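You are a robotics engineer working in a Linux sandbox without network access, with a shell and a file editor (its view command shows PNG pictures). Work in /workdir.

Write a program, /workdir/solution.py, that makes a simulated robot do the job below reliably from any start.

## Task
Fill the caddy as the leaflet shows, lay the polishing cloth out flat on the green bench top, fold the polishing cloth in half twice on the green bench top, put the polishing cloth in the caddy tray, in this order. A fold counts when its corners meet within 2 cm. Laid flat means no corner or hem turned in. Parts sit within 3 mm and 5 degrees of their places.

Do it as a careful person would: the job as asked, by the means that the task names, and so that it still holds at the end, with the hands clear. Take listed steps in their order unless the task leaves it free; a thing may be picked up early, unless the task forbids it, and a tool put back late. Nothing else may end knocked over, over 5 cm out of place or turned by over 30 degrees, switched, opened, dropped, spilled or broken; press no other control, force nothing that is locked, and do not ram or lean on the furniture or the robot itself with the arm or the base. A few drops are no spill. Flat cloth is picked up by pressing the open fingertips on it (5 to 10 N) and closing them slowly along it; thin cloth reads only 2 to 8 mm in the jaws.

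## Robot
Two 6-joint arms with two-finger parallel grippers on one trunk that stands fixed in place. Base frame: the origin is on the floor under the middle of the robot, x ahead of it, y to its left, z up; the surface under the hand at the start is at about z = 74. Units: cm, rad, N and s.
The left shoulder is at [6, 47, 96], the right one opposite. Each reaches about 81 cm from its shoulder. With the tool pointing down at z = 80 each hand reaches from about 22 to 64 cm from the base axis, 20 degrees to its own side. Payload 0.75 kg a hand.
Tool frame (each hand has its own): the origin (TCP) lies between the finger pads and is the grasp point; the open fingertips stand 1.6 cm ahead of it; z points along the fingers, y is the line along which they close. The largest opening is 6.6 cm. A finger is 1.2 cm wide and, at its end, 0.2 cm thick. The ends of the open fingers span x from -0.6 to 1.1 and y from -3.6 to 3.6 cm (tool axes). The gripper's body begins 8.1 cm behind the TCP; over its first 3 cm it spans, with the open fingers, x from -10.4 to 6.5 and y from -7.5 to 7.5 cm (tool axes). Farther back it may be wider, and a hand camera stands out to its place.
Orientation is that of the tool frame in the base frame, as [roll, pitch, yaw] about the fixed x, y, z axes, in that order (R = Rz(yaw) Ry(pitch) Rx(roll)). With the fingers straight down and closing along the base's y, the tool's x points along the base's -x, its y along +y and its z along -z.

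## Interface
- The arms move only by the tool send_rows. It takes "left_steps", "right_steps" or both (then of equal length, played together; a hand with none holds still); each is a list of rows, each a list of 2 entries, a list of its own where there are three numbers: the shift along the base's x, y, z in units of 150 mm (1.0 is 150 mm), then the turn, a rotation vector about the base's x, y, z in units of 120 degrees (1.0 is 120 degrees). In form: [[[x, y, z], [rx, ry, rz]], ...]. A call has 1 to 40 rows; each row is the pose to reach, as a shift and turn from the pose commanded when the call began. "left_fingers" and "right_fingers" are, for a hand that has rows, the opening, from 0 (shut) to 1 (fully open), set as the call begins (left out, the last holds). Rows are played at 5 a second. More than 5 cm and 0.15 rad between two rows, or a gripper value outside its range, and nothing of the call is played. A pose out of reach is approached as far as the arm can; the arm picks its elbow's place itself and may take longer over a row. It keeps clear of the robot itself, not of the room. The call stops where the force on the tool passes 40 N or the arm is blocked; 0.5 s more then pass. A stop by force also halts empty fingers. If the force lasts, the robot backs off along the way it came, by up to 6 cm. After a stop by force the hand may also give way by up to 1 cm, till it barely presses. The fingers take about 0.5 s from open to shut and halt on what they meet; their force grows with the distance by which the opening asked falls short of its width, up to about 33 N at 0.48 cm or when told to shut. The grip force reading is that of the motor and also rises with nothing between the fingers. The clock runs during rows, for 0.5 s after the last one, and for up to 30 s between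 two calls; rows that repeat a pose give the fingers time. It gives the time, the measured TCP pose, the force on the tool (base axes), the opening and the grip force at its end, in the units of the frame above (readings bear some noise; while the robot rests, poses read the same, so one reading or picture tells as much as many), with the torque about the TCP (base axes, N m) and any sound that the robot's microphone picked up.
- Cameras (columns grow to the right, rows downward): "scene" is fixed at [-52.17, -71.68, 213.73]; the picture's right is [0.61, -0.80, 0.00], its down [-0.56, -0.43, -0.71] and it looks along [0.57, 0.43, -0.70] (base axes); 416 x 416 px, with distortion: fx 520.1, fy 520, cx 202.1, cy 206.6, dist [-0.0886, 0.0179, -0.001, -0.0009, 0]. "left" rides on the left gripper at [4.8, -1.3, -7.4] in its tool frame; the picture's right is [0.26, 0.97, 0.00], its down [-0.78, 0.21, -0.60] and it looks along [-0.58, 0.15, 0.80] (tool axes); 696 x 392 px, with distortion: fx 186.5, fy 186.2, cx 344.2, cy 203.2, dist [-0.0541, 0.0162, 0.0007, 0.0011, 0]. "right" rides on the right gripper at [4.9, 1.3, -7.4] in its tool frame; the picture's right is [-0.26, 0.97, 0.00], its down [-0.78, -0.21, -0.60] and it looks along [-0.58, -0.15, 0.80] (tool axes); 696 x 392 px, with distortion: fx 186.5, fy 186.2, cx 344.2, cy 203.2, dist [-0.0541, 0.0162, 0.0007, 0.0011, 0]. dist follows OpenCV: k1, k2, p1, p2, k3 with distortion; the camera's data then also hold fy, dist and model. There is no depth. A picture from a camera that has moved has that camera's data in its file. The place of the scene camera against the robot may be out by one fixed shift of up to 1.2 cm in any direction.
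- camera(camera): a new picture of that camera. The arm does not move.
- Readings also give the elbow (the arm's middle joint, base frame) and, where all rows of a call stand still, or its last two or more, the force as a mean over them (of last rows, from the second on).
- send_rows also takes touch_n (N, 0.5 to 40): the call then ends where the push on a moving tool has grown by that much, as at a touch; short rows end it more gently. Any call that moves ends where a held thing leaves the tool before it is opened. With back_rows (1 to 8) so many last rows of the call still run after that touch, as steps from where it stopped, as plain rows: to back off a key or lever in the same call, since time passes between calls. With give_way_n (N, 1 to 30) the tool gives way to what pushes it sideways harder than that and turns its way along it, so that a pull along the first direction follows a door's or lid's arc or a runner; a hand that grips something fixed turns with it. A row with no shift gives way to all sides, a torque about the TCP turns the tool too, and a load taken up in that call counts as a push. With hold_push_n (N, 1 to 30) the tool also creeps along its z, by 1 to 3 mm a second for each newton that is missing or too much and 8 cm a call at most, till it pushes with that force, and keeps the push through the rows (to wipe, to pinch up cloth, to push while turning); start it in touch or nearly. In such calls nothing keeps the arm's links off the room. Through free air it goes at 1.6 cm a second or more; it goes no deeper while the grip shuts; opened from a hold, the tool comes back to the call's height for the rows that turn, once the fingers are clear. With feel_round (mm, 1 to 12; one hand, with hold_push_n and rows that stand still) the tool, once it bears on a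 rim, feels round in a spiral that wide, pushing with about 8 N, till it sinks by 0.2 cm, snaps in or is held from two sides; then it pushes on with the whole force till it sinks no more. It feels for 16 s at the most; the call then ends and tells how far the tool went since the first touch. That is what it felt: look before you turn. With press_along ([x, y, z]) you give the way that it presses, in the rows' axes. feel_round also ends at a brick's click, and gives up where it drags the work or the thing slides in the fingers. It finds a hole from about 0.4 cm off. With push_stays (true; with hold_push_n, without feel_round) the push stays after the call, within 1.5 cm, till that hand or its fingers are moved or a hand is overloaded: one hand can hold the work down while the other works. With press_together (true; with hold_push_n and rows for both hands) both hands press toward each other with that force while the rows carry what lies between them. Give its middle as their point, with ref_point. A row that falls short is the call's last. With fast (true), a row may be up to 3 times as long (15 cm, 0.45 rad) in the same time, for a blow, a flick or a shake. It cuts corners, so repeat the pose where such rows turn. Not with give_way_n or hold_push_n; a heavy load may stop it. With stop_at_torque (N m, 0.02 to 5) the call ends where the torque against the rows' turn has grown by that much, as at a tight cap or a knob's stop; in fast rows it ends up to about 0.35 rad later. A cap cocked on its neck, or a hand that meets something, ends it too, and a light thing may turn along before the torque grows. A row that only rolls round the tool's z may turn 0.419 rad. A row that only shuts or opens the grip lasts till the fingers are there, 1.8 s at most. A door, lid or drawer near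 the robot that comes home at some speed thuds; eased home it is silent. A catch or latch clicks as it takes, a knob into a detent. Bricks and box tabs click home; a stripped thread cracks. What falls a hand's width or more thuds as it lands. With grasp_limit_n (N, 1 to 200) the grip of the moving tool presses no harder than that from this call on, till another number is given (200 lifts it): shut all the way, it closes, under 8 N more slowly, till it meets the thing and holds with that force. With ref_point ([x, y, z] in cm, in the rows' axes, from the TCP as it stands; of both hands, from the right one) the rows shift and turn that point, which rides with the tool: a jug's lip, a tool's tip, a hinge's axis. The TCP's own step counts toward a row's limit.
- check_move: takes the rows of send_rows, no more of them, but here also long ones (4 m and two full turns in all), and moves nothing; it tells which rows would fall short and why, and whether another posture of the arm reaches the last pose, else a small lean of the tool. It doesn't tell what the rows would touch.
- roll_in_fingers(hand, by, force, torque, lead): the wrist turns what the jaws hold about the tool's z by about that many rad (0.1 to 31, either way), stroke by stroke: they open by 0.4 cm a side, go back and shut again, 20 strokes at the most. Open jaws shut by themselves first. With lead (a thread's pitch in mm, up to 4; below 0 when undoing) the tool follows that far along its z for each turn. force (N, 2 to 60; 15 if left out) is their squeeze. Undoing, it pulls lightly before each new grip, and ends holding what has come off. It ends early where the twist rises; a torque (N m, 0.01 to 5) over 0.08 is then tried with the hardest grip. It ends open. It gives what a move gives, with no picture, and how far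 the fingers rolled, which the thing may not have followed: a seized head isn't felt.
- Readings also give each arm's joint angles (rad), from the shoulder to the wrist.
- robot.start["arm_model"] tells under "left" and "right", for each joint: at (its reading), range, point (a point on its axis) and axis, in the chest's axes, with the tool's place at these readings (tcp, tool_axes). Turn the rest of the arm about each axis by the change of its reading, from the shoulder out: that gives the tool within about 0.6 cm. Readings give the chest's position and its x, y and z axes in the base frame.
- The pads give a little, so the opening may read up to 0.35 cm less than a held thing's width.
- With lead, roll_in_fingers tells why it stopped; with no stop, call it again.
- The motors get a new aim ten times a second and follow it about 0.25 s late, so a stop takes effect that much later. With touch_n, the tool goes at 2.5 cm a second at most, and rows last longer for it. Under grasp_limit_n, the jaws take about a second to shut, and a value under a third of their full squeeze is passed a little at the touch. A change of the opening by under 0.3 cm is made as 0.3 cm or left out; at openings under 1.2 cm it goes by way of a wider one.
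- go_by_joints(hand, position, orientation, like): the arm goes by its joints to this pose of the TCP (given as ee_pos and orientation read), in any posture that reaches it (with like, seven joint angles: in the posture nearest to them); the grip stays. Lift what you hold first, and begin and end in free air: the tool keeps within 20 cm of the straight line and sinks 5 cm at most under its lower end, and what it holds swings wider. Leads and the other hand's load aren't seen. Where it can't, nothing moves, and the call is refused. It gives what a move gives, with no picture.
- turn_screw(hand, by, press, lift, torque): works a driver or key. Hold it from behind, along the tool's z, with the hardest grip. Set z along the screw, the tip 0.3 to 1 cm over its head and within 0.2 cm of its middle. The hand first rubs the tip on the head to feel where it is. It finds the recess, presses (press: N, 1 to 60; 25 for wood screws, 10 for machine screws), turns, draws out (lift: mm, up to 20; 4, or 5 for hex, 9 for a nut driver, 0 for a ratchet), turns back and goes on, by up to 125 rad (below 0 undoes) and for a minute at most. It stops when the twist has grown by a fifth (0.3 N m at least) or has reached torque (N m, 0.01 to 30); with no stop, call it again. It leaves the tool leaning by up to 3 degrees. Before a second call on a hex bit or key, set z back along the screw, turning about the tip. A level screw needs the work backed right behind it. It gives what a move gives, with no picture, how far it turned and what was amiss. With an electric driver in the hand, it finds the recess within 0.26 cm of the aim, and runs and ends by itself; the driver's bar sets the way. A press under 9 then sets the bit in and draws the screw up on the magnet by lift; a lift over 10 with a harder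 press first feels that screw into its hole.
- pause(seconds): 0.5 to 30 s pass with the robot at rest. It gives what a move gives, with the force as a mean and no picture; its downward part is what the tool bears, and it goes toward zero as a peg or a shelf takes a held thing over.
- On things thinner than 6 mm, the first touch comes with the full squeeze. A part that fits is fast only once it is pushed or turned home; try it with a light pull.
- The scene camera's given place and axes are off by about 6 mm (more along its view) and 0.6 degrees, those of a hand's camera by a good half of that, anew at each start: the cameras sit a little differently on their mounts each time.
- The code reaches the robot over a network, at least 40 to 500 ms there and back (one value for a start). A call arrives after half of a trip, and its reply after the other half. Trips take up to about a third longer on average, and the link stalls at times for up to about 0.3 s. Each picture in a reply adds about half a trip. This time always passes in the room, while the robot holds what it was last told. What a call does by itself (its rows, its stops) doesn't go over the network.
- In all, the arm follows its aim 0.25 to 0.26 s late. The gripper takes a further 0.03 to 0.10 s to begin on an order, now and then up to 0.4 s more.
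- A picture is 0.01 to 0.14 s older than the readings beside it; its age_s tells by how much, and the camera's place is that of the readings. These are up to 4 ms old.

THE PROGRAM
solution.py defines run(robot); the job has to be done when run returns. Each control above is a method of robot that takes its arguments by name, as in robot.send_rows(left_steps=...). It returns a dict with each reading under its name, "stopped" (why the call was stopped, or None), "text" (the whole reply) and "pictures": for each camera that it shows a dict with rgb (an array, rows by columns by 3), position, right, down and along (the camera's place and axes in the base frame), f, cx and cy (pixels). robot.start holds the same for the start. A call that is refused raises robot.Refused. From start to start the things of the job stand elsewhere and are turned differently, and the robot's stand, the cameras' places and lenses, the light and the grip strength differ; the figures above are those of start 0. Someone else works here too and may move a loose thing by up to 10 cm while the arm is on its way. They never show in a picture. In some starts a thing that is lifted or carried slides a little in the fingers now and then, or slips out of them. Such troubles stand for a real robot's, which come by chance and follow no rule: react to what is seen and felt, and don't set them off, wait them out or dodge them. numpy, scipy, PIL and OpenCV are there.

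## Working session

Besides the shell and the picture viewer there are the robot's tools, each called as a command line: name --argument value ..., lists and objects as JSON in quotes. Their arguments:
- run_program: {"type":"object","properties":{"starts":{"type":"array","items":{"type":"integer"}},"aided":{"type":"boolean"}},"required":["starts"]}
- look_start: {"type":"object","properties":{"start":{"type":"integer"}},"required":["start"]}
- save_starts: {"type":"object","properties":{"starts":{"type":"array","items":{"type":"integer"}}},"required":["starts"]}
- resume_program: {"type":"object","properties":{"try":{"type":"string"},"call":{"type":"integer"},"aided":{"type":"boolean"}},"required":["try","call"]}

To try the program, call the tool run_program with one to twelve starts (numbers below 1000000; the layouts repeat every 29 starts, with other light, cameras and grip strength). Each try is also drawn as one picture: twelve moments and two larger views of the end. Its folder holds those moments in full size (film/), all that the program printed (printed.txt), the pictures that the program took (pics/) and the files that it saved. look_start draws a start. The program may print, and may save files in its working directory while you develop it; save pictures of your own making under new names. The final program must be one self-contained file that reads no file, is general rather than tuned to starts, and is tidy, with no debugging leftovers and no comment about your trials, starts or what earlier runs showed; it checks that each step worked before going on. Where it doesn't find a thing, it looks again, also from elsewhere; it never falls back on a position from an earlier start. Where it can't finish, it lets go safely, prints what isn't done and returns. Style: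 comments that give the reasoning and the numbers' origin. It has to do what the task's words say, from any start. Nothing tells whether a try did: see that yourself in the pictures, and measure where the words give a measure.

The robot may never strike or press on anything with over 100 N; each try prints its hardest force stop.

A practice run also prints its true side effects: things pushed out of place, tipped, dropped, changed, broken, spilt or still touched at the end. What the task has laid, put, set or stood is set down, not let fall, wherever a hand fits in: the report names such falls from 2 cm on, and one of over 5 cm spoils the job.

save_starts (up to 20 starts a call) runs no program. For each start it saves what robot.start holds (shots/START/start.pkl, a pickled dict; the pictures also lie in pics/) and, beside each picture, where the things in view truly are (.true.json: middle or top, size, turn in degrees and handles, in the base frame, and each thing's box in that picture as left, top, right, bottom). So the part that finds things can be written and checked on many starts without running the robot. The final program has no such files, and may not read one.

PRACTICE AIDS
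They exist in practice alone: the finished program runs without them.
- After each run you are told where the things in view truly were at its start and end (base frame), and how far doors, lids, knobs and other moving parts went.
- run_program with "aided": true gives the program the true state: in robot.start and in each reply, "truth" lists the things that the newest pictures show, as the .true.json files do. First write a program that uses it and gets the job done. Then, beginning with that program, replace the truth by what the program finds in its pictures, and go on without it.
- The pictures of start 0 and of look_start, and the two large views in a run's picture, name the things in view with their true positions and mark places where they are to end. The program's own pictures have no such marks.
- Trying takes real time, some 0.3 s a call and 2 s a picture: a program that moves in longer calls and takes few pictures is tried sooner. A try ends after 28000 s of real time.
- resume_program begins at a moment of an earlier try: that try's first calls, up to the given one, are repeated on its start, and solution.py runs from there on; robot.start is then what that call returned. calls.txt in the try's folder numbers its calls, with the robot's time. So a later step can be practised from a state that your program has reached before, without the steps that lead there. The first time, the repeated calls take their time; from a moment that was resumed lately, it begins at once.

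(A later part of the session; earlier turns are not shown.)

run_program --starts '[480,481,482,483,484,485,486,487,488,489,490,491]' --aided true

```text
start 480: the program ran to its end; ended at 458 s after 193 calls; force stops 0; side effects: none; picture: runs/026_start480/film.png
truly, at the start (base frame, cm): lemon oil bottle middle [66.2, 45.0, 78.1], turned 133.0 degrees; paste wax jar middle [33.6, 51.1, 78.2], turned -132.0 degrees; nut lubricant stick middle [57.0, 42.4, 77.4], turned 66.0 degrees; lacquer gloss bottle middle [46.2, 55.4, 79.5], turned -179.0 degrees; string cleaner bottle middle [26.0, 45.0, 75.2], turned -177.0 degrees; polishing cloth middle [49.0, -20.6, 76.0], its own corners [[43.7, -15.6, 74.1], [40.2, -24.2, 74.4], [56.5, -25.1, 74.1], [51.0, -9.0, 74.1]], 22% lying open; green bench top top [64.8, 8.5, 74.0], turned 90.0 degrees; caddy tray top [40.3, 29.0, 74.6], turned -90.0 degrees; care caddy middle [44.3, 29.0, 75.6], turned -90.0 degrees; brown work board middle [45.3, 48.5, 74.6], turned -90.0 degrees; caddy leaflet middle [77.4, 35.7, 87.3], turned -84.0 degrees
truly, at the end (base frame, cm): lemon oil bottle middle [66.2, 45.0, 78.1], turned 133.0 degrees; paste wax jar middle [33.6, 51.1, 78.2], turned -132.0 degrees; nut lubricant stick middle [57.0, 42.4, 77.4], turned 67.0 degrees; lacquer gloss bottle middle [46.2, 55.4, 79.5], turned -179.0 degrees; string cleaner bottle middle [26.0, 45.0, 75.2], turned -177.0 degrees; polishing cloth middle [39.4, 23.6, 76.2], its own corners [[39.1, 34.5, 74.7], [45.1, 31.0, 74.7], [49.8, 22.1, 75.5], [42.5, 16.6, 76.7]], 30% lying open; green bench top top [64.8, 8.5, 74.0], turned 90.0 degrees; caddy tray top [40.3, 29.0, 74.6], turned -90.0 degrees; care caddy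 middle [44.3, 29.0, 75.6], turned -90.0 degrees; folded red t-shirt middle [46.2, -54.4, 76.9], turned -89.0 degrees; folded red t-shirt middle [47.9, -53.9, 74.9], turned -91.0 degrees; brown work board middle [45.3, 48.5, 74.6], turned -90.0 degrees; caddy leaflet middle [77.4, 35.7, 87.3], turned -84.0 degrees

start 481: the program ran to its end; ended at 501 s after 212 calls; force stops 0; side effects: none; picture: runs/026_start481/film.png
truly, at the start (base frame, cm): lemon oil bottle middle [59.2, 34.7, 79.9], turned -45.0 degrees; paste wax jar middle [29.9, 49.6, 75.9], turned 180.0 degrees; nut lubricant stick middle [34.5, 34.0, 79.2], turned 35.0 degrees; lacquer gloss bottle middle [56.7, 39.8, 80.7], turned -90.0 degrees; string cleaner bottle middle [58.7, 49.0, 75.2], turned 1.0 degrees; polishing cloth middle [45.3, -31.5, 75.9], its own corners [[37.4, -28.4, 74.1], [37.4, -37.7, 74.3], [55.7, -30.3, 74.1], [43.9, -19.8, 74.1]], 27% lying open; green bench top top [64.8, -1.5, 74.0], turned 90.0 degrees; caddy tray top [40.3, 19.0, 74.6], turned -90.0 degrees; care caddy middle [44.3, 19.0, 75.6], turned -90.0 degrees; brown work board middle [45.3, 38.5, 74.6], turned -90.0 degrees; caddy leaflet middle [77.4, 12.7, 87.3], turned -96.0 degrees
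truly, at the end (base frame, cm): lemon oil bottle middle [59.2, 34.7, 79.9], turned -45.0 degrees; paste wax jar middle [29.9, 49.6, 75.9], turned 180.0 degrees; nut lubricant stick middle [34.5, 34.0, 79.2], turned 35.0 degrees; lacquer gloss bottle middle [56.7, 39.8, 80.7], turned -90.0 degrees; string cleaner bottle middle [58.7, 49.0, 75.2], turned 1.0 degrees; polishing cloth middle [39.1, 13.3, 76.5], its own corners [[46.3, 22.7, 74.7], [40.0, 26.2, 74.7], [47.9, 15.4, 74.7], [50.6, 8.4, 77.3]], 32% lying open; green bench top top [64.8, -1.5, 74.0], turned 90.0 degrees; caddy tray top [39.9, 18.8, 74.6], turned -90.0 degrees; care caddy middle [43.9, 18.8, 75.6], turned -90.0 degrees; folded red t-shirt middle [46.2, -64.4, 76.9], turned -89.0 degrees; folded red t-shirt middle [47.9, -63.9, 74.9], turned -91.0 degrees; brown work board middle [45.3, 38.5, 74.6], turned -90.0 degrees; caddy leaflet middle [77.4, 12.7, 87.3], turned -96.0 degrees

start 482: the program ran to its end; ended at 441 s after 187 calls; force stops 0; side effects: none; picture: runs/026_start482/film.png
truly, at the start (base frame, cm): lemon oil bottle middle [50.4, 42.7, 79.9], turned 168.0 degrees; paste wax jar middle [51.6, 35.4, 78.2], turned -148.0 degrees; nut lubricant stick middle [36.6, 48.6, 75.0], turned -3.0 degrees; lacquer gloss bottle middle [57.1, 50.9, 75.6], turned 176.0 degrees; string cleaner bottle middle [66.1, 36.6, 76.6], turned 118.0 degrees; polishing cloth middle [43.0, -33.9, 76.1], its own corners [[38.2, -29.5, 74.1], [34.2, -37.4, 74.4], [49.4, -34.6, 74.1], [48.4, -23.7, 74.1]], 21% lying open; green bench top top [64.8, -1.5, 74.0], turned 90.0 degrees; caddy tray top [40.3, 19.0, 74.6], turned -90.0 degrees; care caddy middle [44.3, 19.0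, 75.6], turned -90.0 degrees; brown work board middle [45.9, 38.4, 74.6], turned -94.0 degrees; caddy leaflet middle [78.0, 25.5, 87.3], turned -92.0 degrees
truly, at the end (base frame, cm): lemon oil bottle middle [50.4, 42.7, 79.9], turned 168.0 degrees; paste wax jar middle [51.6, 35.4, 78.2], turned -148.0 degrees; nut lubricant stick middle [36.6, 48.6, 75.0], turned -3.0 degrees; lacquer gloss bottle middle [57.1, 50.9, 75.6], turned 176.0 degrees; string cleaner bottle middle [66.1, 36.6, 76.6], turned 118.0 degrees; polishing cloth middle [40.5, 16.0, 75.7], its own corners [[47.7, 26.5, 74.7], [44.7, 24.6, 74.7], [49.6, 16.0, 75.1], [50.6, 15.6, 74.7]], 31% lying open; green bench top top [64.8, -1.5, 74.0], turned 90.0 degrees; caddy tray top [40.3, 19.0, 74.6], turned -90.0 degrees; care caddy middle [44.3, 19.0, 75.6], turned -90.0 degrees; folded red t-shirt middle [46.2, -64.4, 76.9], turned -89.0 degrees; folded red t-shirt middle [47.9, -63.9, 74.9], turned -91.0 degrees; brown work board middle [45.9, 38.4, 74.6], turned -94.0 degrees; caddy leaflet middle [78.0, 25.5, 87.3], turned -92.0 degrees

start 483: the program ran to its end; ended at 681 s after 293 calls; force stops 0; side effects: none; picture: runs/026_start483/film.png
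truly, at the start (base frame, cm): lemon oil bottle middle [50.7, 41.4, 79.9], turned 29.0 degrees; paste wax jar middle [56.7, 49.5, 75.9], turned 177.0 degrees; nut lubricant stick middle [44.2, 40.3, 79.2], turned -166.0 degrees; lacquer gloss bottle middle [31.0, 37.5, 80.7], turned 128.0 degrees; string cleaner bottle middle [29.7, 42.9, 79.7], turned -171.0 degrees; polishing cloth middle [47.4, -31.8, 76.2], its own corners [[41.8, -24.8, 75.8], [38.1, -34.8, 74.1], [55.9, -32.7, 74.1], [53.8, -22.2, 74.1]], 23% lying open; green bench top top [64.8, -1.5, 74.0], turned 90.0 degrees; caddy tray top [40.3, 19.0, 74.6], turned -90.0 degrees; brown work board middle [45.3, 38.5, 74.6], turned -90.0 degrees; care caddy middle [44.3, 19.0, 75.6], turned -90.0 degrees
truly, at the end (base frame, cm): lemon oil bottle middle [50.7, 41.4, 79.9], turned 29.0 degrees; paste wax jar middle [56.7, 49.5, 75.9], turned 177.0 degrees; nut lubricant stick middle [44.2, 40.3, 79.2], turned -166.0 degrees; lacquer gloss bottle middle [31.0, 37.5, 80.7], turned 128.0 degrees; string cleaner bottle middle [29.7, 42.9, 79.7], turned -171.0 degrees; polishing cloth middle [38.6, 15.4, 76.0], its own corners [[45.3, 24.9, 74.9], [39.6, 29.3, 74.7], [41.5, 4.8, 74.1], [46.7, 5.3, 77.7]], 32% lying open; green bench top top [64.8, -1.5, 74.0], turned 90.0 degrees; caddy tray top [40.3, 19.0, 74.6], turned -90.0 degrees; care caddy middle [44.3, 19.0, 75.6], turned -90.0 degrees; folded red t-shirt middle [46.2, -64.4, 76.9], turned -89.0 degrees; folded red t-shirt middle [47.9, -63.9, 74.9], turned -91.0 degrees; brown work board middle [45.3, 38.5, 74.6], turned -90.0 degrees

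start 484: the program ran to its end; ended at 491 s after 208 calls; force stops 1, the hardest at 40 N; side effects: none; picture: runs/026_start484/film.png
truly, at the start (base frame, cm): lemon oil bottle middle [66.3, 36.0, 75.4], turned -90.0 degrees; paste wax jar middle [53.3, 29.0, 78.2], turned 95.0 degrees; nut lubricant stick middle [48.0, 39.3, 78.0], turned -63.0 degrees; lacquer gloss bottle middle [60.7, 30.0, 80.7], turned -113.0 degrees; string cleaner bottle middle [37.2, 29.8, 79.7], turned -90.0 degrees; polishing cloth middle [51.7, -36.5, 75.8], its own corners [[45.3, -33.0, 74.1], [44.3, -42.4, 74.7], [57.4, -34.5, 76.9], [52.7, -24.5, 74.1]], 24% lying open; green bench top top [64.8, -6.5, 74.0], turned 90.0 degrees; caddy tray top [40.3, 14.0, 74.6], turned -90.0 degrees
truly, at the end (base frame, cm): lemon oil bottle middle [66.3, 36.0, 75.4], turned -90.0 degrees; paste wax jar middle [53.3, 29.0, 78.2], turned 95.0 degrees; nut lubricant stick middle [48.0, 39.3, 78.0], turned -63.0 degrees; lacquer gloss bottle middle [60.7, 30.0, 80.7], turned -113.0 degrees; string cleaner bottle middle [37.2, 29.8, 79.7], turned -90.0 degrees; polishing cloth middle [39.8, 10.1, 75.7], its own corners [[44.5, 19.4, 74.7], [41.7, 7.0, 74.7], [51.3, 10.0, 78.2], [45.5, 20.5, 75.1]], 31% lying open; green bench top top [64.8, -6.5, 74.0], turned 90.0 degrees; caddy tray top [40.2, 14.1, 74.6], turned -90.0 degrees; care caddy middle [44.2, 14.1, 75.6], turned -90.0 degrees; folded red t-shirt middle [46.2, -69.4, 76.9], turned -89.0 degrees; brown work board middle [45.3, 33.2, 74.6], turned -90.0 degrees; folded red t-shirt middle [47.9, -68.9, 74.9], turned -91.0 degrees

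start 485: the program ran to its end; ended at 632 s after 287 calls; force stops 0; side effects: polishing cloth is still touched; picture: runs/026_start485/film.png
truly, at the start (base frame, cm): lemon oil bottle middle [55.1, 31.9, 78.0], turned -173.0 degrees; paste wax jar middle [27.4, 35.6, 75.9], turned -86.0 degrees; nut lubricant stick middle [55.8, 37.8, 79.2], turned -79.0 degrees; lacquer gloss bottle middle [41.0, 50.8, 75.6], turned 4.0 degrees; string cleaner bottle middle [60.5, 28.7, 75.2], turned 179.0 degrees; polishing cloth middle [47.1, -34.0, 75.9], its own corners [[42.7, -25.7, 74.1], [36.4, -33.1, 75.1], [55.5, -38.6, 74.1], [54.9, -26.2, 74.1]], 25% lying open; green bench top top [64.8, -1.5, 74.0], turned 90.0 degrees; caddy tray top [40.3, 19.0, 74.6], turned -90.0 degrees; care caddy middle [44.3, 19.0, 75.6], turned -90.0 degrees; brown work board middle [47.9, 37.9, 74.6], turned -87.0 degrees
truly, at the end (base frame, cm): lemon oil bottle middle [55.1, 31.9, 78.0], turned -173.0 degrees; paste wax jar middle [27.4, 35.6, 75.9], turned -86.0 degrees; nut lubricant stick middle [55.8, 37.8, 79.2], turned -79.0 degrees; lacquer gloss bottle middle [41.0, 50.8, 75.6], turned 4.0 degrees; string cleaner bottle middle [60.5, 28.7, 75.2], turned 179.0 degrees; polishing cloth middle [38.8, -10.6, 75.2], its own corners [[43.4, -8.0, 74.1], [49.7, -9.3, 74.1], [45.8, -1.2, 74.1], [42.0, 0.0, 74.1]], 29% lying open; green bench top top [64.8, -1.5, 74.0], turned 90.0 degrees; caddy tray top [40.3, 19.0, 74.6], turned -90.0 degrees; care caddy middle [44.3, 19.0, 75.6], turned -90.0 degrees; brown work board middle [47.9, 37.9, 74.6], turned -87.0 degrees
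EXC .take_sides(outline, pinches)
  File "solution.py", line 2490, in take_sides
    raise Trouble("the cloth's sides couldn't be pinched up")
<run_path>.Trouble: the cloth's sides couldn't be pinched up

start 486: the program ran to its end; ended at 526 s after 238 calls; force stops 0; side effects: none; picture: runs/026_start486/film.png
truly, at the start (base frame, cm): lemon oil bottle middle [60.3, 35.6, 79.9], turned 16.0 degrees; paste wax jar middle [47.5, 47.4, 75.9], turned -178.0 degrees; nut lubricant stick middle [55.7, 41.8, 79.2], turned -170.0 degrees; lacquer gloss bottle middle [40.3, 44.4, 79.5], turned -89.0 degrees; string cleaner bottle middle [37.6, 33.9, 79.7], turned -75.0 degrees; polishing cloth middle [53.5, -37.5, 75.8], its own corners [[43.2, -31.9, 74.2], [43.7, -41.4, 74.3], [61.6, -39.1, 74.3], [58.1, -27.5, 74.1]], 25% lying open; green bench top top [64.8, -1.5, 74.0], turned 90.0 degrees; caddy tray top [40.3, 19.0, 74.6], turned -90.0 degrees; care caddy middle [44.3, 19.0, 75.6], turned -90.0 degrees; brown work board middle [44.9, 37.8, 74.6], turned -88.0 degrees
truly, at the end (base frame, cm): lemon oil bottle middle [60.3, 35.6, 79.9], turned 16.0 degrees; paste wax jar middle [47.5, 47.4, 75.9], turned -178.0 degrees; nut lubricant stick middle [55.7, 41.8, 79.2], turned -170.0 degrees; lacquer gloss bottle middle [40.3, 44.4, 79.5], turned -89.0 degrees; string cleaner bottle middle [37.6, 33.9, 79.7], turned -75.0 degrees; polishing cloth middle [43.5, -11.9, 74.2], its own corners [[59.4, -27.2, 74.1], [28.0, -27.1, 74.1], [27.4, 3.0, 74.5], [58.2, 4.1, 74.1]], 97% lying open; green bench top top [64.8, -1.5, 74.0], turned 90.0 degrees; caddy tray top [40.3, 19.0, 74.6], turned -90.0 degrees; brown work board middle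 [44.9, 37.8, 74.6], turned -88.0 degrees

start 487: the program ran to its end; ended at 556 s after 221 calls; force stops 0; side effects: none; picture: runs/026_start487/film.png
truly, at the start (base frame, cm): lemon oil bottle middle [41.3, 39.2, 79.9], turned 93.0 degrees; paste wax jar middle [26.1, 48.2, 75.9], turned 35.0 degrees; nut lubricant stick middle [36.6, 42.0, 79.2], turned -139.0 degrees; lacquer gloss bottle middle [51.1, 43.4, 80.7], turned -18.0 degrees; string cleaner bottle middle [32.9, 32.3, 77.7], turned 171.0 degrees; polishing cloth middle [48.3, -35.7, 76.0], its own corners [[44.1, -29.9, 74.1], [39.3, -38.0, 74.9], [55.8, -38.9, 74.1], [53.7, -25.7, 74.1]], 22% lying open; green bench top top [64.8, -1.5, 74.0], turned 90.0 degrees; caddy tray top [40.3, 19.0, 74.6], turned -90.0 degrees; brown work board middle [45.3, 38.5, 74.6], turned -90.0 degrees; care caddy middle [44.3, 19.0, 75.6], turned -90.0 degrees; caddy leaflet middle [77.5, 20.2, 87.3], turned -93.0 degrees
truly, at the end (base frame, cm): lemon oil bottle middle [41.3, 39.2, 79.9], turned 93.0 degrees; paste wax jar middle [26.1, 48.2, 75.9], turned 35.0 degrees; nut lubricant stick middle [36.6, 42.0, 79.2], turned -139.0 degrees; lacquer gloss bottle middle [51.1, 43.4, 80.7], turned -18.0 degrees; string cleaner bottle middle [32.9, 32.3, 77.7], turned 171.0 degrees; polishing cloth middle [42.9, -17.2, 74.3], its own corners [[25.1, -5.1, 74.1], [33.4, -35.6, 74.2], [50.4, -29.3, 74.7], [45.1, -1.3, 75.0]], 80% lying open; green bench top top [64.8, -1.5, 74.0], turned 90.0 degrees; caddy tray top [40.3, 19.0, 74.6], turned -90.0 degrees; brown work board middle [45.3, 38.5, 74.6], turned -90.0 degrees

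start 488: the program ran to its end; ended at 624 s after 264 calls; force stops 0; side effects: none; picture: runs/026_start488/film.png
truly, at the start (base frame, cm): lemon oil bottle middle [50.6, 33.5, 77.4], turned 7.0 degrees; paste wax jar middle [35.8, 33.9, 78.2], turned 89.0 degrees; nut lubricant stick middle [57.2, 34.8, 79.2], turned -25.0 degrees; lacquer gloss bottle middle [38.0, 45.4, 79.5], turned 73.0 degrees; string cleaner bottle middle [51.4, 42.8, 79.7], turned -150.0 degrees; polishing cloth middle [51.1, -32.6, 75.9], its own corners [[47.8, -25.2, 74.1], [41.0, -32.0, 75.6], [59.1, -37.7, 74.1], [60.1, -25.6, 74.1]], 25% lying open; green bench top top [64.8, -1.5, 74.0], turned 90.0 degrees; caddy tray top [40.3, 19.0, 74.6], turned -90.0 degrees; brown work board middle [45.3, 38.5, 74.6], turned -90.0 degrees; care caddy middle [44.3, 19.0, 75.6], turned -90.0 degrees
truly, at the end (base frame, cm): lemon oil bottle middle [50.6, 33.5, 77.4], turned 7.0 degrees; paste wax jar middle [35.8, 33.9, 78.2], turned 89.0 degrees; nut lubricant stick middle [57.2, 34.8, 79.2], turned -25.0 degrees; lacquer gloss bottle middle [38.0, 45.4, 79.5], turned 73.0 degrees; string cleaner bottle middle [51.4, 42.8, 79.7], turned -150.0 degrees; polishing cloth middle [39.8, 15.2, 75.9], its own corners [[50.9, 10.8, 78.1], [45.3, 10.4, 74.7], [42.5, 25.5, 74.7], [47.6, 24.2, 74.7]], 32% lying open; green bench top top [64.8, -1.5, 74.0], turned 90.0 degrees; caddy tray top [40.3, 19.0, 74.6], turned -90.0 degrees; care caddy middle [44.3, 19.0, 75.6], turned -90.0 degrees; folded red t-shirt middle [46.2, -64.4, 76.9], turned -89.0 degrees; folded red t-shirt middle [47.9, -63.9, 74.9], turned -91.0 degrees; brown work board middle [45.3, 38.5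, 74.6], turned -90.0 degrees

start 489: the program ran to its end; ended at 618 s after 288 calls; force stops 0; side effects: none; picture: runs/026_start489/film.png
truly, at the start (base frame, cm): lemon oil bottle middle [29.9, 42.6, 79.9], turned -148.0 degrees; paste wax jar middle [52.3, 31.9, 77.7], turned 103.0 degrees; nut lubricant stick middle [58.5, 47.8, 75.0], turned 0.0 degrees; lacquer gloss bottle middle [37.6, 51.6, 75.6], turned 179.0 degrees; string cleaner bottle middle [37.1, 34.7, 79.7], turned -45.0 degrees; polishing cloth middle [47.3, -30.8, 76.1], its own corners [[41.6, -25.3, 74.1], [38.5, -34.7, 75.1], [55.1, -31.9, 74.1], [51.9, -19.8, 74.1]], 23% lying open; green bench top top [64.8, -1.5, 74.0], turned 90.0 degrees; caddy tray top [40.3, 19.0, 74.6], turned -90.0 degrees; care caddy middle [44.3, 19.0, 75.6], turned -90.0 degrees; brown work board middle [45.3, 38.5, 74.6], turned -90.0 degrees; caddy leaflet middle [79.2, 20.1, 87.3], turned -84.0 degrees
truly, at the end (base frame, cm): lemon oil bottle middle [29.9, 42.6, 79.9], turned -148.0 degrees; paste wax jar middle [52.2, 31.7, 77.6], turned 101.0 degrees; nut lubricant stick middle [58.5, 47.8, 75.0], turned 0.0 degrees; lacquer gloss bottle middle [37.6, 51.6, 75.6], turned 179.0 degrees; string cleaner bottle middle [37.1, 34.7, 79.7], turned -45.0 degrees; polishing cloth middle [38.6, 19.8, 75.7], its own corners [[43.3, 29.1, 77.5], [38.7, 28.9, 74.7], [46.3, 25.2, 75.0], [48.0, 23.5, 74.7]], 28% lying open; green bench top top [64.8, -1.5, 74.0], turned 90.0 degrees; caddy tray top [40.2, 18.6, 74.6], turned -89.0 degrees; care caddy middle [44.2, 18.6, 75.6], turned -89.0 degrees; folded red t-shirt middle [46.2, -64.4, 76.9], turned -89.0 degrees; folded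 red t-shirt middle [47.9, -63.9, 74.9], turned -91.0 degrees; brown work board middle [45.3, 38.5, 74.6], turned -90.0 degrees; caddy leaflet middle [79.2, 20.1, 87.3], turned -84.0 degrees

start 490: the program ran to its end; ended at 483 s after 201 calls; force stops 0; side effects: none; picture: runs/026_start490/film.png
truly, at the start (base frame, cm): lemon oil bottle middle [46.6, 39.3, 79.9], turned -177.0 degrees; paste wax jar middle [32.0, 42.2, 78.2], turned -111.0 degrees; nut lubricant stick middle [66.6, 39.2, 75.0], turned -90.0 degrees; lacquer gloss bottle middle [57.1, 40.5, 80.7], turned -137.0 degrees; string cleaner bottle middle [46.3, 48.9, 75.2], turned 3.0 degrees; polishing cloth middle [43.9, -33.4, 76.2], its own corners [[40.2, -27.3, 74.1], [33.9, -33.5, 75.1], [51.1, -36.1, 74.1], [48.3, -25.1, 74.1]], 21% lying open; green bench top top [64.8, -1.5, 74.0], turned 90.0 degrees; caddy tray top [40.3, 19.0, 74.6], turned -90.0 degrees; care caddy middle [44.3, 19.0, 75.6], turned -90.0 degrees
truly, at the end (base frame, cm): lemon oil bottle middle [46.6, 39.3, 79.9], turned -177.0 degrees; paste wax jar middle [32.0, 42.2, 78.2], turned -111.0 degrees; nut lubricant stick middle [66.6, 39.2, 75.0], turned -90.0 degrees; lacquer gloss bottle middle [57.1, 40.5, 80.7], turned -137.0 degrees; string cleaner bottle middle [46.3, 48.9, 75.2], turned 3.0 degrees; polishing cloth middle [38.7, 19.2, 75.2], its own corners [[41.8, 27.6, 74.7], [45.5, 28.0, 75.4], [47.4, 27.3, 75.2], [42.3, 26.3, 75.7]], 29% lying open; green bench top top [64.8, -1.5, 74.0], turned 90.0 degrees; caddy tray top [40.1, 18.7, 74.6], turned -89.0 degrees; care caddy middle [44.1, 18.7, 75.6], turned -89.0 degrees; folded red t-shirt middle [46.2, -64.4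, 76.9], turned -89.0 degrees; folded red t-shirt middle [47.9, -63.9, 74.9], turned -91.0 degrees; brown work board middle [45.3, 38.5, 74.6], turned -90.0 degrees

start 491: the program ran to its end; ended at 501 s after 217 calls; force stops 0; side effects: polishing cloth is still touched; picture: runs/026_start491/film.png
truly, at the start (base frame, cm): lemon oil bottle middle [55.1, 36.2, 79.9], turned -86.0 degrees; paste wax jar middle [45.2, 44.5, 75.9], turned -2.0 degrees; nut lubricant stick middle [64.9, 32.3, 77.4], turned 40.0 degrees; lacquer gloss bottle middle [38.6, 46.1, 75.6], turned 179.0 degrees; string cleaner bottle middle [55.4, 28.7, 79.7], turned 165.0 degrees; polishing cloth middle [52.5, -41.5, 76.0], its own corners [[45.1, -36.5, 74.8], [42.2, -43.5, 75.4], [62.9, -42.0, 74.1], [56.6, -31.0, 74.1]], 23% lying open; green bench top top [64.8, -6.5, 74.0], turned 90.0 degrees; caddy tray top [40.3, 14.0, 74.6], turned -90.0 degrees; care caddy middle [44.3, 14.0, 75.6], turned -90.0 degrees
truly, at the end (base frame, cm): lemon oil bottle middle [55.1, 36.2, 79.9], turned -86.0 degrees; paste wax jar middle [45.2, 44.5, 75.9], turned -2.0 degrees; nut lubricant stick middle [64.9, 32.3, 77.4], turned 40.0 degrees; lacquer gloss bottle middle [38.6, 46.1, 75.6], turned 179.0 degrees; string cleaner bottle middle [55.4, 28.7, 79.7], turned 165.0 degrees; polishing cloth middle [38.3, -14.4, 75.2], its own corners [[50.4, -14.7, 74.1], [40.8, -16.4, 74.1], [41.9, -3.5, 74.1], [40.8, -2.3, 74.1]], 30% lying open; green bench top top [64.8, -6.5, 74.0], turned 90.0 degrees; caddy tray top [40.3, 14.0, 74.6], turned -90.0 degrees; care caddy middle [44.3, 14.0, 75.6], turned -90.0 degrees; brown work board middle [45.3, 33.5, 74.6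], turned -90.0 degrees
EXC .take_sides(outline, pinches)
  File "solution.py", line 2490, in take_sides
    raise Trouble("the cloth's sides couldn't be pinched up")
<run_path>.Trouble: the cloth's sides couldn't be pinched up
```

```bash
cd /workdir; for s in 480 481 482 484 490 491; do echo "== $s"; sed -n '/^FLAT/,$p' runs/026_start$s/log.txt | grep -v "level\|sighted\|pressed\|File\|  in \|^    " | cut -c1-200; done
```

```text
== 480
FLAT 126 305.4
  shut [[[0.17, -0.37, 0.18], 0.67, 3.7], [[0.24, 0.13, -0.14], 0.82, 4.5]]
  up [0.23, 0.25] 334.6 T[[57.3,4.0,0.1],[57.8,-27.5,0.1],[30.1,-28.2,0.2],[29.8,3.6,0.1]] open 0.88 top 76.9
  hang 341.0 [0.0, 0.0] 28.6 T[[26.4,3.2,3.8],[57.4,3.1,2.3],[58.7,3.2,2.6],[26.9,3.0,3.5]] open 0.11 top 93.2
  laid T[[26.4,1.0,0.2],[57.9,1.1,0.1],[58.8,0.1,0.1],[27.0,0.8,0.1]] open 0.49 top 77.2
LOOK fold1 149 363.6 2 0.5 [31.96, 14.84, 32.02, 15.55] 0.59 T[[26.5,1.6,0.2],[58.0,0.3,0.1],[58.7,-0.3,0.1],[27.1,1.4,0.1]] open 0.51 top 75.3
  scoop 0.51 [[42.81, -0.3, 74.2], [42.11, -12.43, 74.2]] 2.42
  shut [[[0.58, 0.29, 0.33], 0.33, 26.1], [[0.18, 0.06, -0.52], 0.2, 25.7]]
  up [0.18, 0.2] 386.2 T[[27.1,2.0,0.1],[57.1,0.8,0.1],[58.2,0.1,0.1],[27.2,1.4,0.1]] open 0.48 top 77.1
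  hang 391.3 [0.0, 0.0] 12.57 T[[46.4,0.4,3.1],[54.9,-0.8,4.3],[50.8,-8.7,0.1],[43.5,-13.3,0.1]] open 0.19 top 93.4
  laid T[[43.0,0.9,0.3],[47.2,0.1,0.1],[49.5,-9.6,0.1],[42.0,-14.6,0.5]] open 0.33 top 78.1
LOOK fold2 172 409.1 1 0.33 [15.09, 15.95, 25.94, 25.81] 10.42 T[[42.9,0.8,0.3],[46.9,0.1,0.1],[49.5,-9.6,0.1],[42.0,-14.6,0.5]] open 0.33 top 78.4
  scoop 0.11 [[30.6, -0.1, 74.2], [32.89, -13.96, 74.2]] 3.1
  shut [[[0.01, -0.16, 0.1], 0.48, 25.4], [[0.45, 0.33, -0.48], 0.3, 25.7]]
  up [0.24, 0.29] 428.8 T[[42.2,0.6,0.5],[45.4,-0.2,0.1],[49.6,-9.6,0.1],[41.5,-14.9,0.2]] open 0.32 top 78.3
  tray [[33.26, 35.13, 75.8], [33.32, 21.12, 78.2]]
  hang 439.3 [0.0, 0.0] 14.01 T[[44.2,36.4,11.3],[48.3,33.3,10.1],[50.1,23.4,3.7],[44.4,18.2,4.8]] open 0.15 top 97.5
  laid T[[39.1,35.2,0.7],[45.1,31.3,0.7],[49.8,22.5,1.4],[42.2,17.0,2.5]] open 0.29 top 80.6
END 193 457.9 T[[38.9,35.0,0.7],[44.9,31.5,0.7],[49.7,22.6,1.5],[42.4,17.1,2.7]] open 0.3 top 80.5
== 481
FLAT 147 353.8
  shut [[[0.24, -0.09, -0.08], 0.24, 33.3], [[0.36, 0.15, 0.39], 0.74, 4.3]]
  up [0.24, 0.24] 379.3 T[[58.5,-27.1,0.1],[57.1,3.8,0.5],[30.4,3.5,0.1],[30.8,-28.1,0.1]] open 0.88 top 76.3
  hang 385.5 [0.0, 0.0] 28.97 T[[58.1,4.7,2.5],[27.4,4.9,4.0],[26.2,3.2,3.9],[57.6,3.7,1.3]] open 0.11 top 93.3
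  laid T[[58.1,0.3,0.2],[27.0,0.0,0.8],[26.2,-1.0,0.4],[57.8,0.8,0.1]] open 0.47 top 76.8
LOOK fold1 168 409.4 2 0.5 [32.37, 15.35, 31.41, 15.62] 1.17 T[[59.0,-1.6,0.2],[28.1,0.6,0.8],[27.2,-0.3,0.4],[58.8,-1.0,0.1]] open 0.51 top 75.7
  scoop 0.51 [[43.22, -1.63, 74.2], [42.82, -14.14, 74.2]] 2.85
  shut [[[0.35, -0.13, -0.34], 0.22, 33.0], [[0.11, 0.1, -0.26], 0.22, 33.2]]
  up [0.22, 0.17] 429.7 T[[56.9,0.6,0.4],[30.8,1.8,0.5],[27.5,0.0,0.4],[58.6,-0.9,0.1]] open 0.47 top 77.1
  hang 434.3 [0.0, 0.0] 12.58 T[[52.5,2.2,7.5],[47.0,1.9,6.8],[41.9,-8.9,0.1],[52.2,-5.8,0.1]] open 0.2 top 93.3
  laid T[[45.7,2.2,0.2],[39.8,1.6,0.1],[41.6,-8.8,0.1],[48.1,-8.0,0.7]] open 0.34 top 77.6
LOOK fold2 189 452.1 1 0.34 [18.27, 18.17, 17.84, 20.35] 1.58 T[[45.4,1.5,0.1],[39.5,2.5,0.1],[41.6,-8.8,0.1],[47.8,-7.9,0.6]] open 0.35 top 77.6
  scoop 0.11 [[28.87, -0.62, 74.2], [32.63, -14.64, 74.2]] 4.09
  shut [[[-0.08, -0.51, -0.21], 0.31, 33.7], [[-0.2, 0.7, -0.1], 0.36, 32.5]]
  up [0.31, 0.34] 472.8 T[[44.1,0.9,0.1],[37.3,2.2,0.1],[41.6,-8.7,0.3],[47.6,-8.5,0.7]] open 0.3 top 79.1
  tray [[33.92, 26.1, 75.8], [33.9, 11.76, 76.2]]
  hang 482.2 [-0.0, -0.0] 14.34 T[[55.9,22.4,9.9],[51.8,26.9,15.3],[55.6,14.8,8.0],[54.9,8.9,7.9]] open 0.17 top 97.5
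  laid T[[48.8,22.3,0.7],[42.9,27.1,0.7],[48.6,15.6,0.8],[50.2,7.7,3.2]] open 0.31 top 81.1
END 212 500.7 T[[46.8,22.6,0.7],[40.5,26.1,0.7],[48.4,15.3,0.7],[51.1,8.3,3.3]] open 0.32 top 81.6
== 482
FLAT 117 286.6
  shut [[[-0.01, -0.45, 0.12], 0.63, 3.7], [[0.09, -0.07, 0.18], 0.26, 10.3]]
  up [0.22, 0.26] 314.5 T[[58.6,-27.2,0.1],[57.9,3.9,0.3],[30.2,3.3,0.1],[31.0,-28.1,0.1]] open 0.88 top 76.9
  hang 320.7 [0.0, 0.0] 28.56 T[[57.5,3.6,1.7],[26.2,3.8,2.9],[26.0,3.4,3.2],[57.3,3.4,1.2]] open 0.07 top 92.7
  laid T[[57.7,1.2,0.8],[26.6,0.6,0.3],[26.4,-0.7,0.3],[57.8,0.9,0.6]] open 0.45 top 77.2
LOOK fold1 140 343.4 2 0.5 [31.22, 15.09, 31.89, 15.58] 0.64 T[[57.2,-0.2,0.9],[26.1,1.5,0.3],[25.8,-0.1,0.3],[57.3,-0.4,0.6]] open 0.51 top 75.5
  scoop 0.51 [[41.73, -1.0, 74.2], [40.7, -13.26, 74.2]] 2.58
  shut [[[0.01, 0.29, 0.21], 0.41, 19.8], [[0.37, 0.21, -0.24], 0.18, 19.8]]
  up [0.18, 0.18] 366.5 T[[56.8,-0.3,0.8],[26.4,1.4,0.3],[25.9,-0.1,0.3],[57.0,-0.7,0.6]] open 0.48 top 77.1
  hang 371.3 [0.0, 0.0] 12.56 T[[54.8,-0.1,4.6],[47.6,-1.1,4.0],[45.8,-7.3,0.1],[54.2,-8.2,0.1]] open 0.19 top 92.7
  laid T[[48.0,-0.3,0.1],[42.3,-0.5,0.1],[46.1,-8.1,0.2],[50.9,-11.0,0.6]] open 0.32 top 78.1
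LOOK fold2 164 388.6 1 0.32 [15.33, 14.75, 22.85, 21.73] 5.54 T[[48.0,-0.3,0.1],[42.4,-0.5,0.1],[46.1,-8.1,0.2],[50.9,-11.0,0.5]] open 0.33 top 78.8
  scoop 0.11 [[31.94, -0.98, 74.2], [31.9, -13.84, 74.2]] 2.87
  shut [[[0.02, -0.11, 0.03], 0.15, 20.1], [[0.01, 0.11, -0.32], 0.81, 6.4]]
  up [0.15, 0.3] 413.3 T[[47.6,-0.6,0.1],[42.3,-0.5,0.1],[46.1,-8.2,0.2],[50.8,-11.0,0.6]] open 0.32 top 78.5
  tray [[33.24, 25.83, 75.8], [33.39, 13.08, 75.8]]
  hang 422.9 [1.0, 1.0] 12.75 T[[50.8,27.4,9.4],[48.8,27.3,8.5],[51.9,15.7,4.8],[52.0,13.7,3.3]] open 0.13 top 97.5
  laid T[[47.7,27.1,0.7],[44.8,25.3,0.7],[49.5,16.7,1.1],[50.5,16.2,0.7]] open 0.3 top 78.6
END 187 441.1 T[[47.5,27.2,0.7],[44.5,25.3,0.7],[49.5,16.8,1.1],[50.5,16.4,0.7]] open 0.31 top 78.9
== 484
FLAT 129 319.3
  shut [[[0.14, -0.29, -0.17], 0.22, 33.0], [[0.1, 0.08, 0.12], 0.62, 4.4]]
  up [0.22, 0.2] 348.0 T[[56.7,-0.0,0.1],[29.5,-1.2,1.1],[30.4,-32.6,0.3],[58.6,-31.3,0.3]] open 0.89 top 76.2
  hang 354.6 [0.0, 0.0] 28.53 T[[26.7,1.5,3.3],[26.4,-0.6,3.3],[57.8,0.3,2.0],[57.7,2.2,2.3]] open 0.1 top 93.0
  laid T[[26.5,-2.8,0.1],[26.0,-4.4,0.1],[57.6,-2.7,0.1],[57.6,-1.9,0.5]] open 0.48 top 76.7
LOOK fold1 153 382.2 3 0.49 [31.92, 15.53, 30.92, 15.23] 1.04 T[[27.4,-2.6,0.1],[26.5,-4.3,0.1],[58.2,-4.1,0.1],[58.6,-4.4,0.4]] open 0.5 top 76.3
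  scoop 0.51 [[42.87, -4.31, 74.2], [42.66, -16.89, 74.2]] 2.85
  shut [[[0.1, -0.31, -0.28], 3.23, 0.0], [[-0.0, 0.09, -0.11], 0.19, 33.2]]
  up [3.26, 0.19] 401.9 T[[27.8,-2.6,0.1],[26.7,-4.2,0.1],[58.2,-4.3,0.1],[58.5,-4.6,0.5]] open 0.48 top 77.9
  shut [[[0.41, -0.1, -0.21], 0.17, 33.2]]
  up [0.14] 414.5 T[[28.3,-2.5,0.1],[26.9,-4.1,0.1],[58.1,-4.4,0.1],[57.9,-4.2,0.5]] open 0.47 top 78.1
  hang 419.2 [0.0, 0.0] 12.53 T[[48.0,-4.5,2.7],[42.7,-15.6,0.1],[50.2,-14.3,0.1],[55.2,-4.7,5.0]] open 0.19 top 93.4
  laid T[[43.3,-4.5,0.5],[40.1,-16.2,0.1],[49.9,-14.0,0.1],[46.2,-4.6,0.1]] open 0.32 top 78.3
LOOK fold2 184 438.3 1 0.33 [15.19, 18.64, 23.07, 19.19] 3.96 T[[43.0,-4.5,0.5],[40.0,-16.3,0.1],[49.9,-14.0,0.1],[46.1,-4.5,0.2]] open 0.33 top 78.6
  scoop 0.11 [[30.2, -4.18, 74.2], [31.6, -17.62, 74.2]] 3.59
  shut [[[0.09, -0.29, -0.41], 0.17, 32.7], [[-0.08, 0.56, -0.01], 0.34, 33.2]]
  up [0.17, 0.32] 461.2 T[[41.4,-4.3,0.3],[39.6,-16.5,0.1],[49.9,-14.0,0.1],[44.2,-3.5,0.2]] open 0.31 top 79.3
  tray [[33.35, 20.46, 75.8], [33.27, 7.17, 75.8]]
  hang 470.8 [-0.0, -0.0] 13.29 T[[50.8,18.4,9.2],[47.8,6.0,6.5],[52.6,8.6,4.3],[51.5,18.6,10.3]] open 0.14 top 96.9
  laid T[[45.4,18.9,0.7],[41.2,7.0,0.7],[51.8,9.5,3.5],[46.5,19.8,1.1]] open 0.3 top 79.8
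END 208 490.5 T[[44.4,19.1,0.7],[41.5,6.8,0.7],[51.2,9.7,4.2],[45.4,20.2,1.1]] open 0.31 top 79.3
== 490
FLAT 133 325.3
  shut [[[0.17, -0.37, 0.09], 0.23, 33.1], [[0.09, 0.1, 0.08], 0.23, 26.7]]
  up [0.21, 0.23] 350.7 T[[57.5,3.7,0.5],[57.7,-27.5,0.2],[30.2,-28.2,0.1],[30.9,2.8,1.2]] open 0.89 top 76.9
  hang 357.3 [0.0, 0.0] 28.63 T[[26.9,5.1,3.8],[57.3,4.5,1.8],[58.1,3.2,1.9],[27.1,2.2,4.2]] open 0.1 top 93.2
  laid T[[26.6,0.6,1.7],[57.6,0.5,0.6],[58.2,0.1,0.6],[26.8,-0.1,0.1]] open 0.48 top 77.0
LOOK fold1 156 379.6 2 0.5 [31.56, 15.25, 32.04, 15.31] 0.46 T[[26.8,1.1,1.8],[57.6,0.2,0.5],[58.2,-0.2,0.6],[26.9,0.3,0.1]] open 0.51 top 75.8
  scoop 0.51 [[42.78, -0.81, 74.2], [42.21, -13.05, 74.2]] 2.52
  shut [[[0.24, 0.09, 0.1], 0.42, 33.0], [[0.24, 0.14, -0.3], 0.19, 33.1]]
  up [0.21, 0.19] 402.4 T[[27.0,1.3,1.8],[57.0,0.1,0.5],[57.7,-0.3,0.6],[27.2,0.5,0.1]] open 0.47 top 77.1
  hang 407.5 [0.0, 0.0] 12.51 T[[46.4,0.3,3.4],[56.2,0.7,6.3],[55.8,0.5,5.0],[49.0,-1.5,3.1]] open 0.16 top 92.7
  laid T[[41.4,0.5,0.1],[46.7,0.9,0.5],[47.5,0.5,0.6],[41.8,-2.2,0.4]] open 0.31 top 76.6
LOOK fold2 179 425.6 1 0.3 [18.69, 16.16, 18.39, 15.68] 0.41 T[[41.4,0.5,0.1],[46.7,0.9,0.5],[47.5,0.5,0.6],[41.8,-2.2,0.4]] open 0.31 top 76.2
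  scoop 0.11 [[30.85, -0.62, 74.2], [30.83, -13.51, 74.2]] 3.13
  shut [[[-0.09, -0.84, 0.01], 0.34, 33.2], [[0.17, 0.25, -0.12], 0.19, 32.7]]
  up [0.36, 0.19] 445.7 T[[39.2,1.7,0.1],[45.0,2.4,0.5],[45.8,2.0,0.6],[39.4,-0.9,0.4]] open 0.29 top 78.0
  tray [[33.9, 25.44, 75.8], [33.98, 12.75, 75.8]]
  hang 455.3 [0.0, 0.0] 12.69 T[[52.0,29.7,11.9],[53.8,29.2,11.2],[53.6,28.6,8.7],[52.9,27.8,12.2]] open 0.12 top 97.2
  laid T[[43.5,28.2,0.7],[47.2,28.1,1.5],[48.9,27.1,1.2],[43.7,26.9,1.7]] open 0.27 top 78.4
END 201 482.4 T[[42.3,27.8,0.7],[46.0,28.2,1.4],[47.9,27.5,1.2],[42.8,26.5,1.7]] open 0.29 top 77.4
== 491
FLAT 132 329.1
  shut [[[0.13, -0.53, 0.15], 0.27, 8.8], [[0.33, 0.07, 0.19], 0.63, 4.5]]
  up [0.27, 0.24] 358.7 T[[30.4,-31.1,0.1],[30.4,0.4,0.1],[57.5,0.1,0.1],[57.9,-30.5,0.1]] open 0.88 top 76.8
  hang 365.6 [0.0, 0.0] 28.73 T[[57.8,1.0,2.0],[26.2,0.3,3.2],[26.5,2.2,3.6],[57.0,1.1,1.9]] open 0.11 top 92.9
  laid T[[57.7,-2.0,0.1],[26.2,-1.8,0.1],[26.7,-1.3,0.6],[57.5,-1.7,0.2]] open 0.48 top 76.1
LOOK fold1 158 394.3 3 0.5 [31.07, 15.51, 31.88, 15.55] 0.53 T[[57.2,-2.6,0.1],[25.8,-1.7,0.1],[26.1,-1.4,0.6],[57.0,-2.4,0.2]] open 0.51 top 75.0
  scoop 0.51 [[42.5, -3.71, 74.2], [41.98, -16.24, 74.2]] 2.84
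  shut [[[0.54, -0.31, 0.4], 0.18, 32.0], [[0.18, 0.16, -0.46], 0.0, 24.4]]
  up [0.18, 0.0] 413.9 T[[56.5,-1.6,0.1],[25.8,-1.6,0.1],[26.3,-1.4,0.5],[55.7,-1.1,0.1]] open 0.49 top 75.6
  shut [[[0.41, 0.11, 0.01], 0.18, 31.7]]
  up [0.18] 426.0 T[[56.2,-2.0,0.1],[25.6,-1.8,0.1],[26.2,-1.6,0.5],[55.3,-1.4,0.1]] open 0.48 top 76.4
  hang 430.8 [0.0, 0.0] 12.95 T[[54.4,-13.4,0.1],[41.8,-15.3,0.1],[44.5,-4.1,2.4],[49.7,-4.4,7.1]] open 0.2 top 92.6
  laid T[[51.6,-15.5,0.1],[41.8,-15.4,0.1],[42.6,-3.3,0.1],[43.4,-2.5,0.1]] open 0.33 top 78.0
LOOK fold2 186 449.9 1 0.32 [12.78, 17.3, 23.01, 24.68] 6.1 T[[51.3,-14.9,0.1],[41.6,-15.7,0.1],[43.6,-3.0,0.1],[42.7,-1.7,0.1]] open 0.33 top 77.9
  scoop 0.11 [[30.74, -4.8, 74.2], [34.32, -18.18, 74.2]] 3.37
  shut [[[0.09, -0.11, 0.12], 0.0, 25.1], [[0.41, 0.49, 0.32], 0.36, 31.8]]
  up [0.0, 0.33] 473.1 T[[50.7,-14.8,0.1],[41.0,-16.2,0.1],[42.4,-3.4,0.1],[41.6,-2.4,0.1]] open 0.31 top 78.7
  shut [[[0.1, -0.42, 0.09], 0.0, 24.8]]
  up [0.0] 485.1 T[[50.6,-14.7,0.1],[41.0,-16.3,0.1],[42.3,-3.4,0.1],[41.1,-2.3,0.1]] open 0.31 top 78.8
  shut [[[-0.02, 0.2, -0.07], 0.0, 24.5]]
  up [0.0] 498.3 T[[50.6,-14.7,0.1],[41.0,-16.3,0.1],[42.3,-3.4,0.1],[41.1,-2.3,0.1]] open 0.31 top 78.9
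Traceback (most recent call last):
<run_path>.Trouble: the cloth's sides couldn't be pinched up
```

```bash
cd /workdir; cat tmp/tops.py | head -20; python3 - <<'EOF'
import glob,re,cv2,numpy as np
rows=[]
for d in sorted(glob.glob('runs/026_start*')):
    L=[l.split() for l in open(d+'/log.txt') if l.startswith('LOOK')]
    k=[i for i,l in enumerate(L) if l[1]=='fold1']
    if k: rows+= [f"{d}/top_{int(l[2]):04d}.png" for l in L[k[0]-1:k[0]+2]]
ims=[cv2.imread(f) for f in rows]
while len(ims)%6: ims.append(0*ims[0])
cv2.imwrite('tmp/v.png',np.vstack([np.hstack(ims[i:i+6]) for i in range(0,len(ims),6)]))
EOF
```

```text
import sys,glob,cv2,numpy as np
from PIL import Image
sc=float(sys.argv[1]); rows=[]
for d in sys.argv[2:]:
    a=None
    if ':' in d: d,a=d.split(':')
    F=sorted(glob.glob(f'/workdir/runs/{d}/top_*.png')); F=eval(f'F[{a.replace("_",":")}]') if a else F
    rows.append([cv2.resize(cv2.imread(f),None,fx=sc,fy=sc,interpolation=cv2.INTER_AREA) for f in F])
n=rows[0][0].shape[0]; W=min(max(map(len,rows)),1900//n); rows=[r[i:i+W] for r in rows for i in range(0,len(r),W)]
G=np.zeros((len(rows)*n,W*n,3),np.uint8)
for i,r in enumerate(rows):
    for j,im in enumerate(r): G[i*n:i*n+n,j*n:j*n+n]=im
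cv2.imwrite('/workdir/tmp/v.png',G)
```

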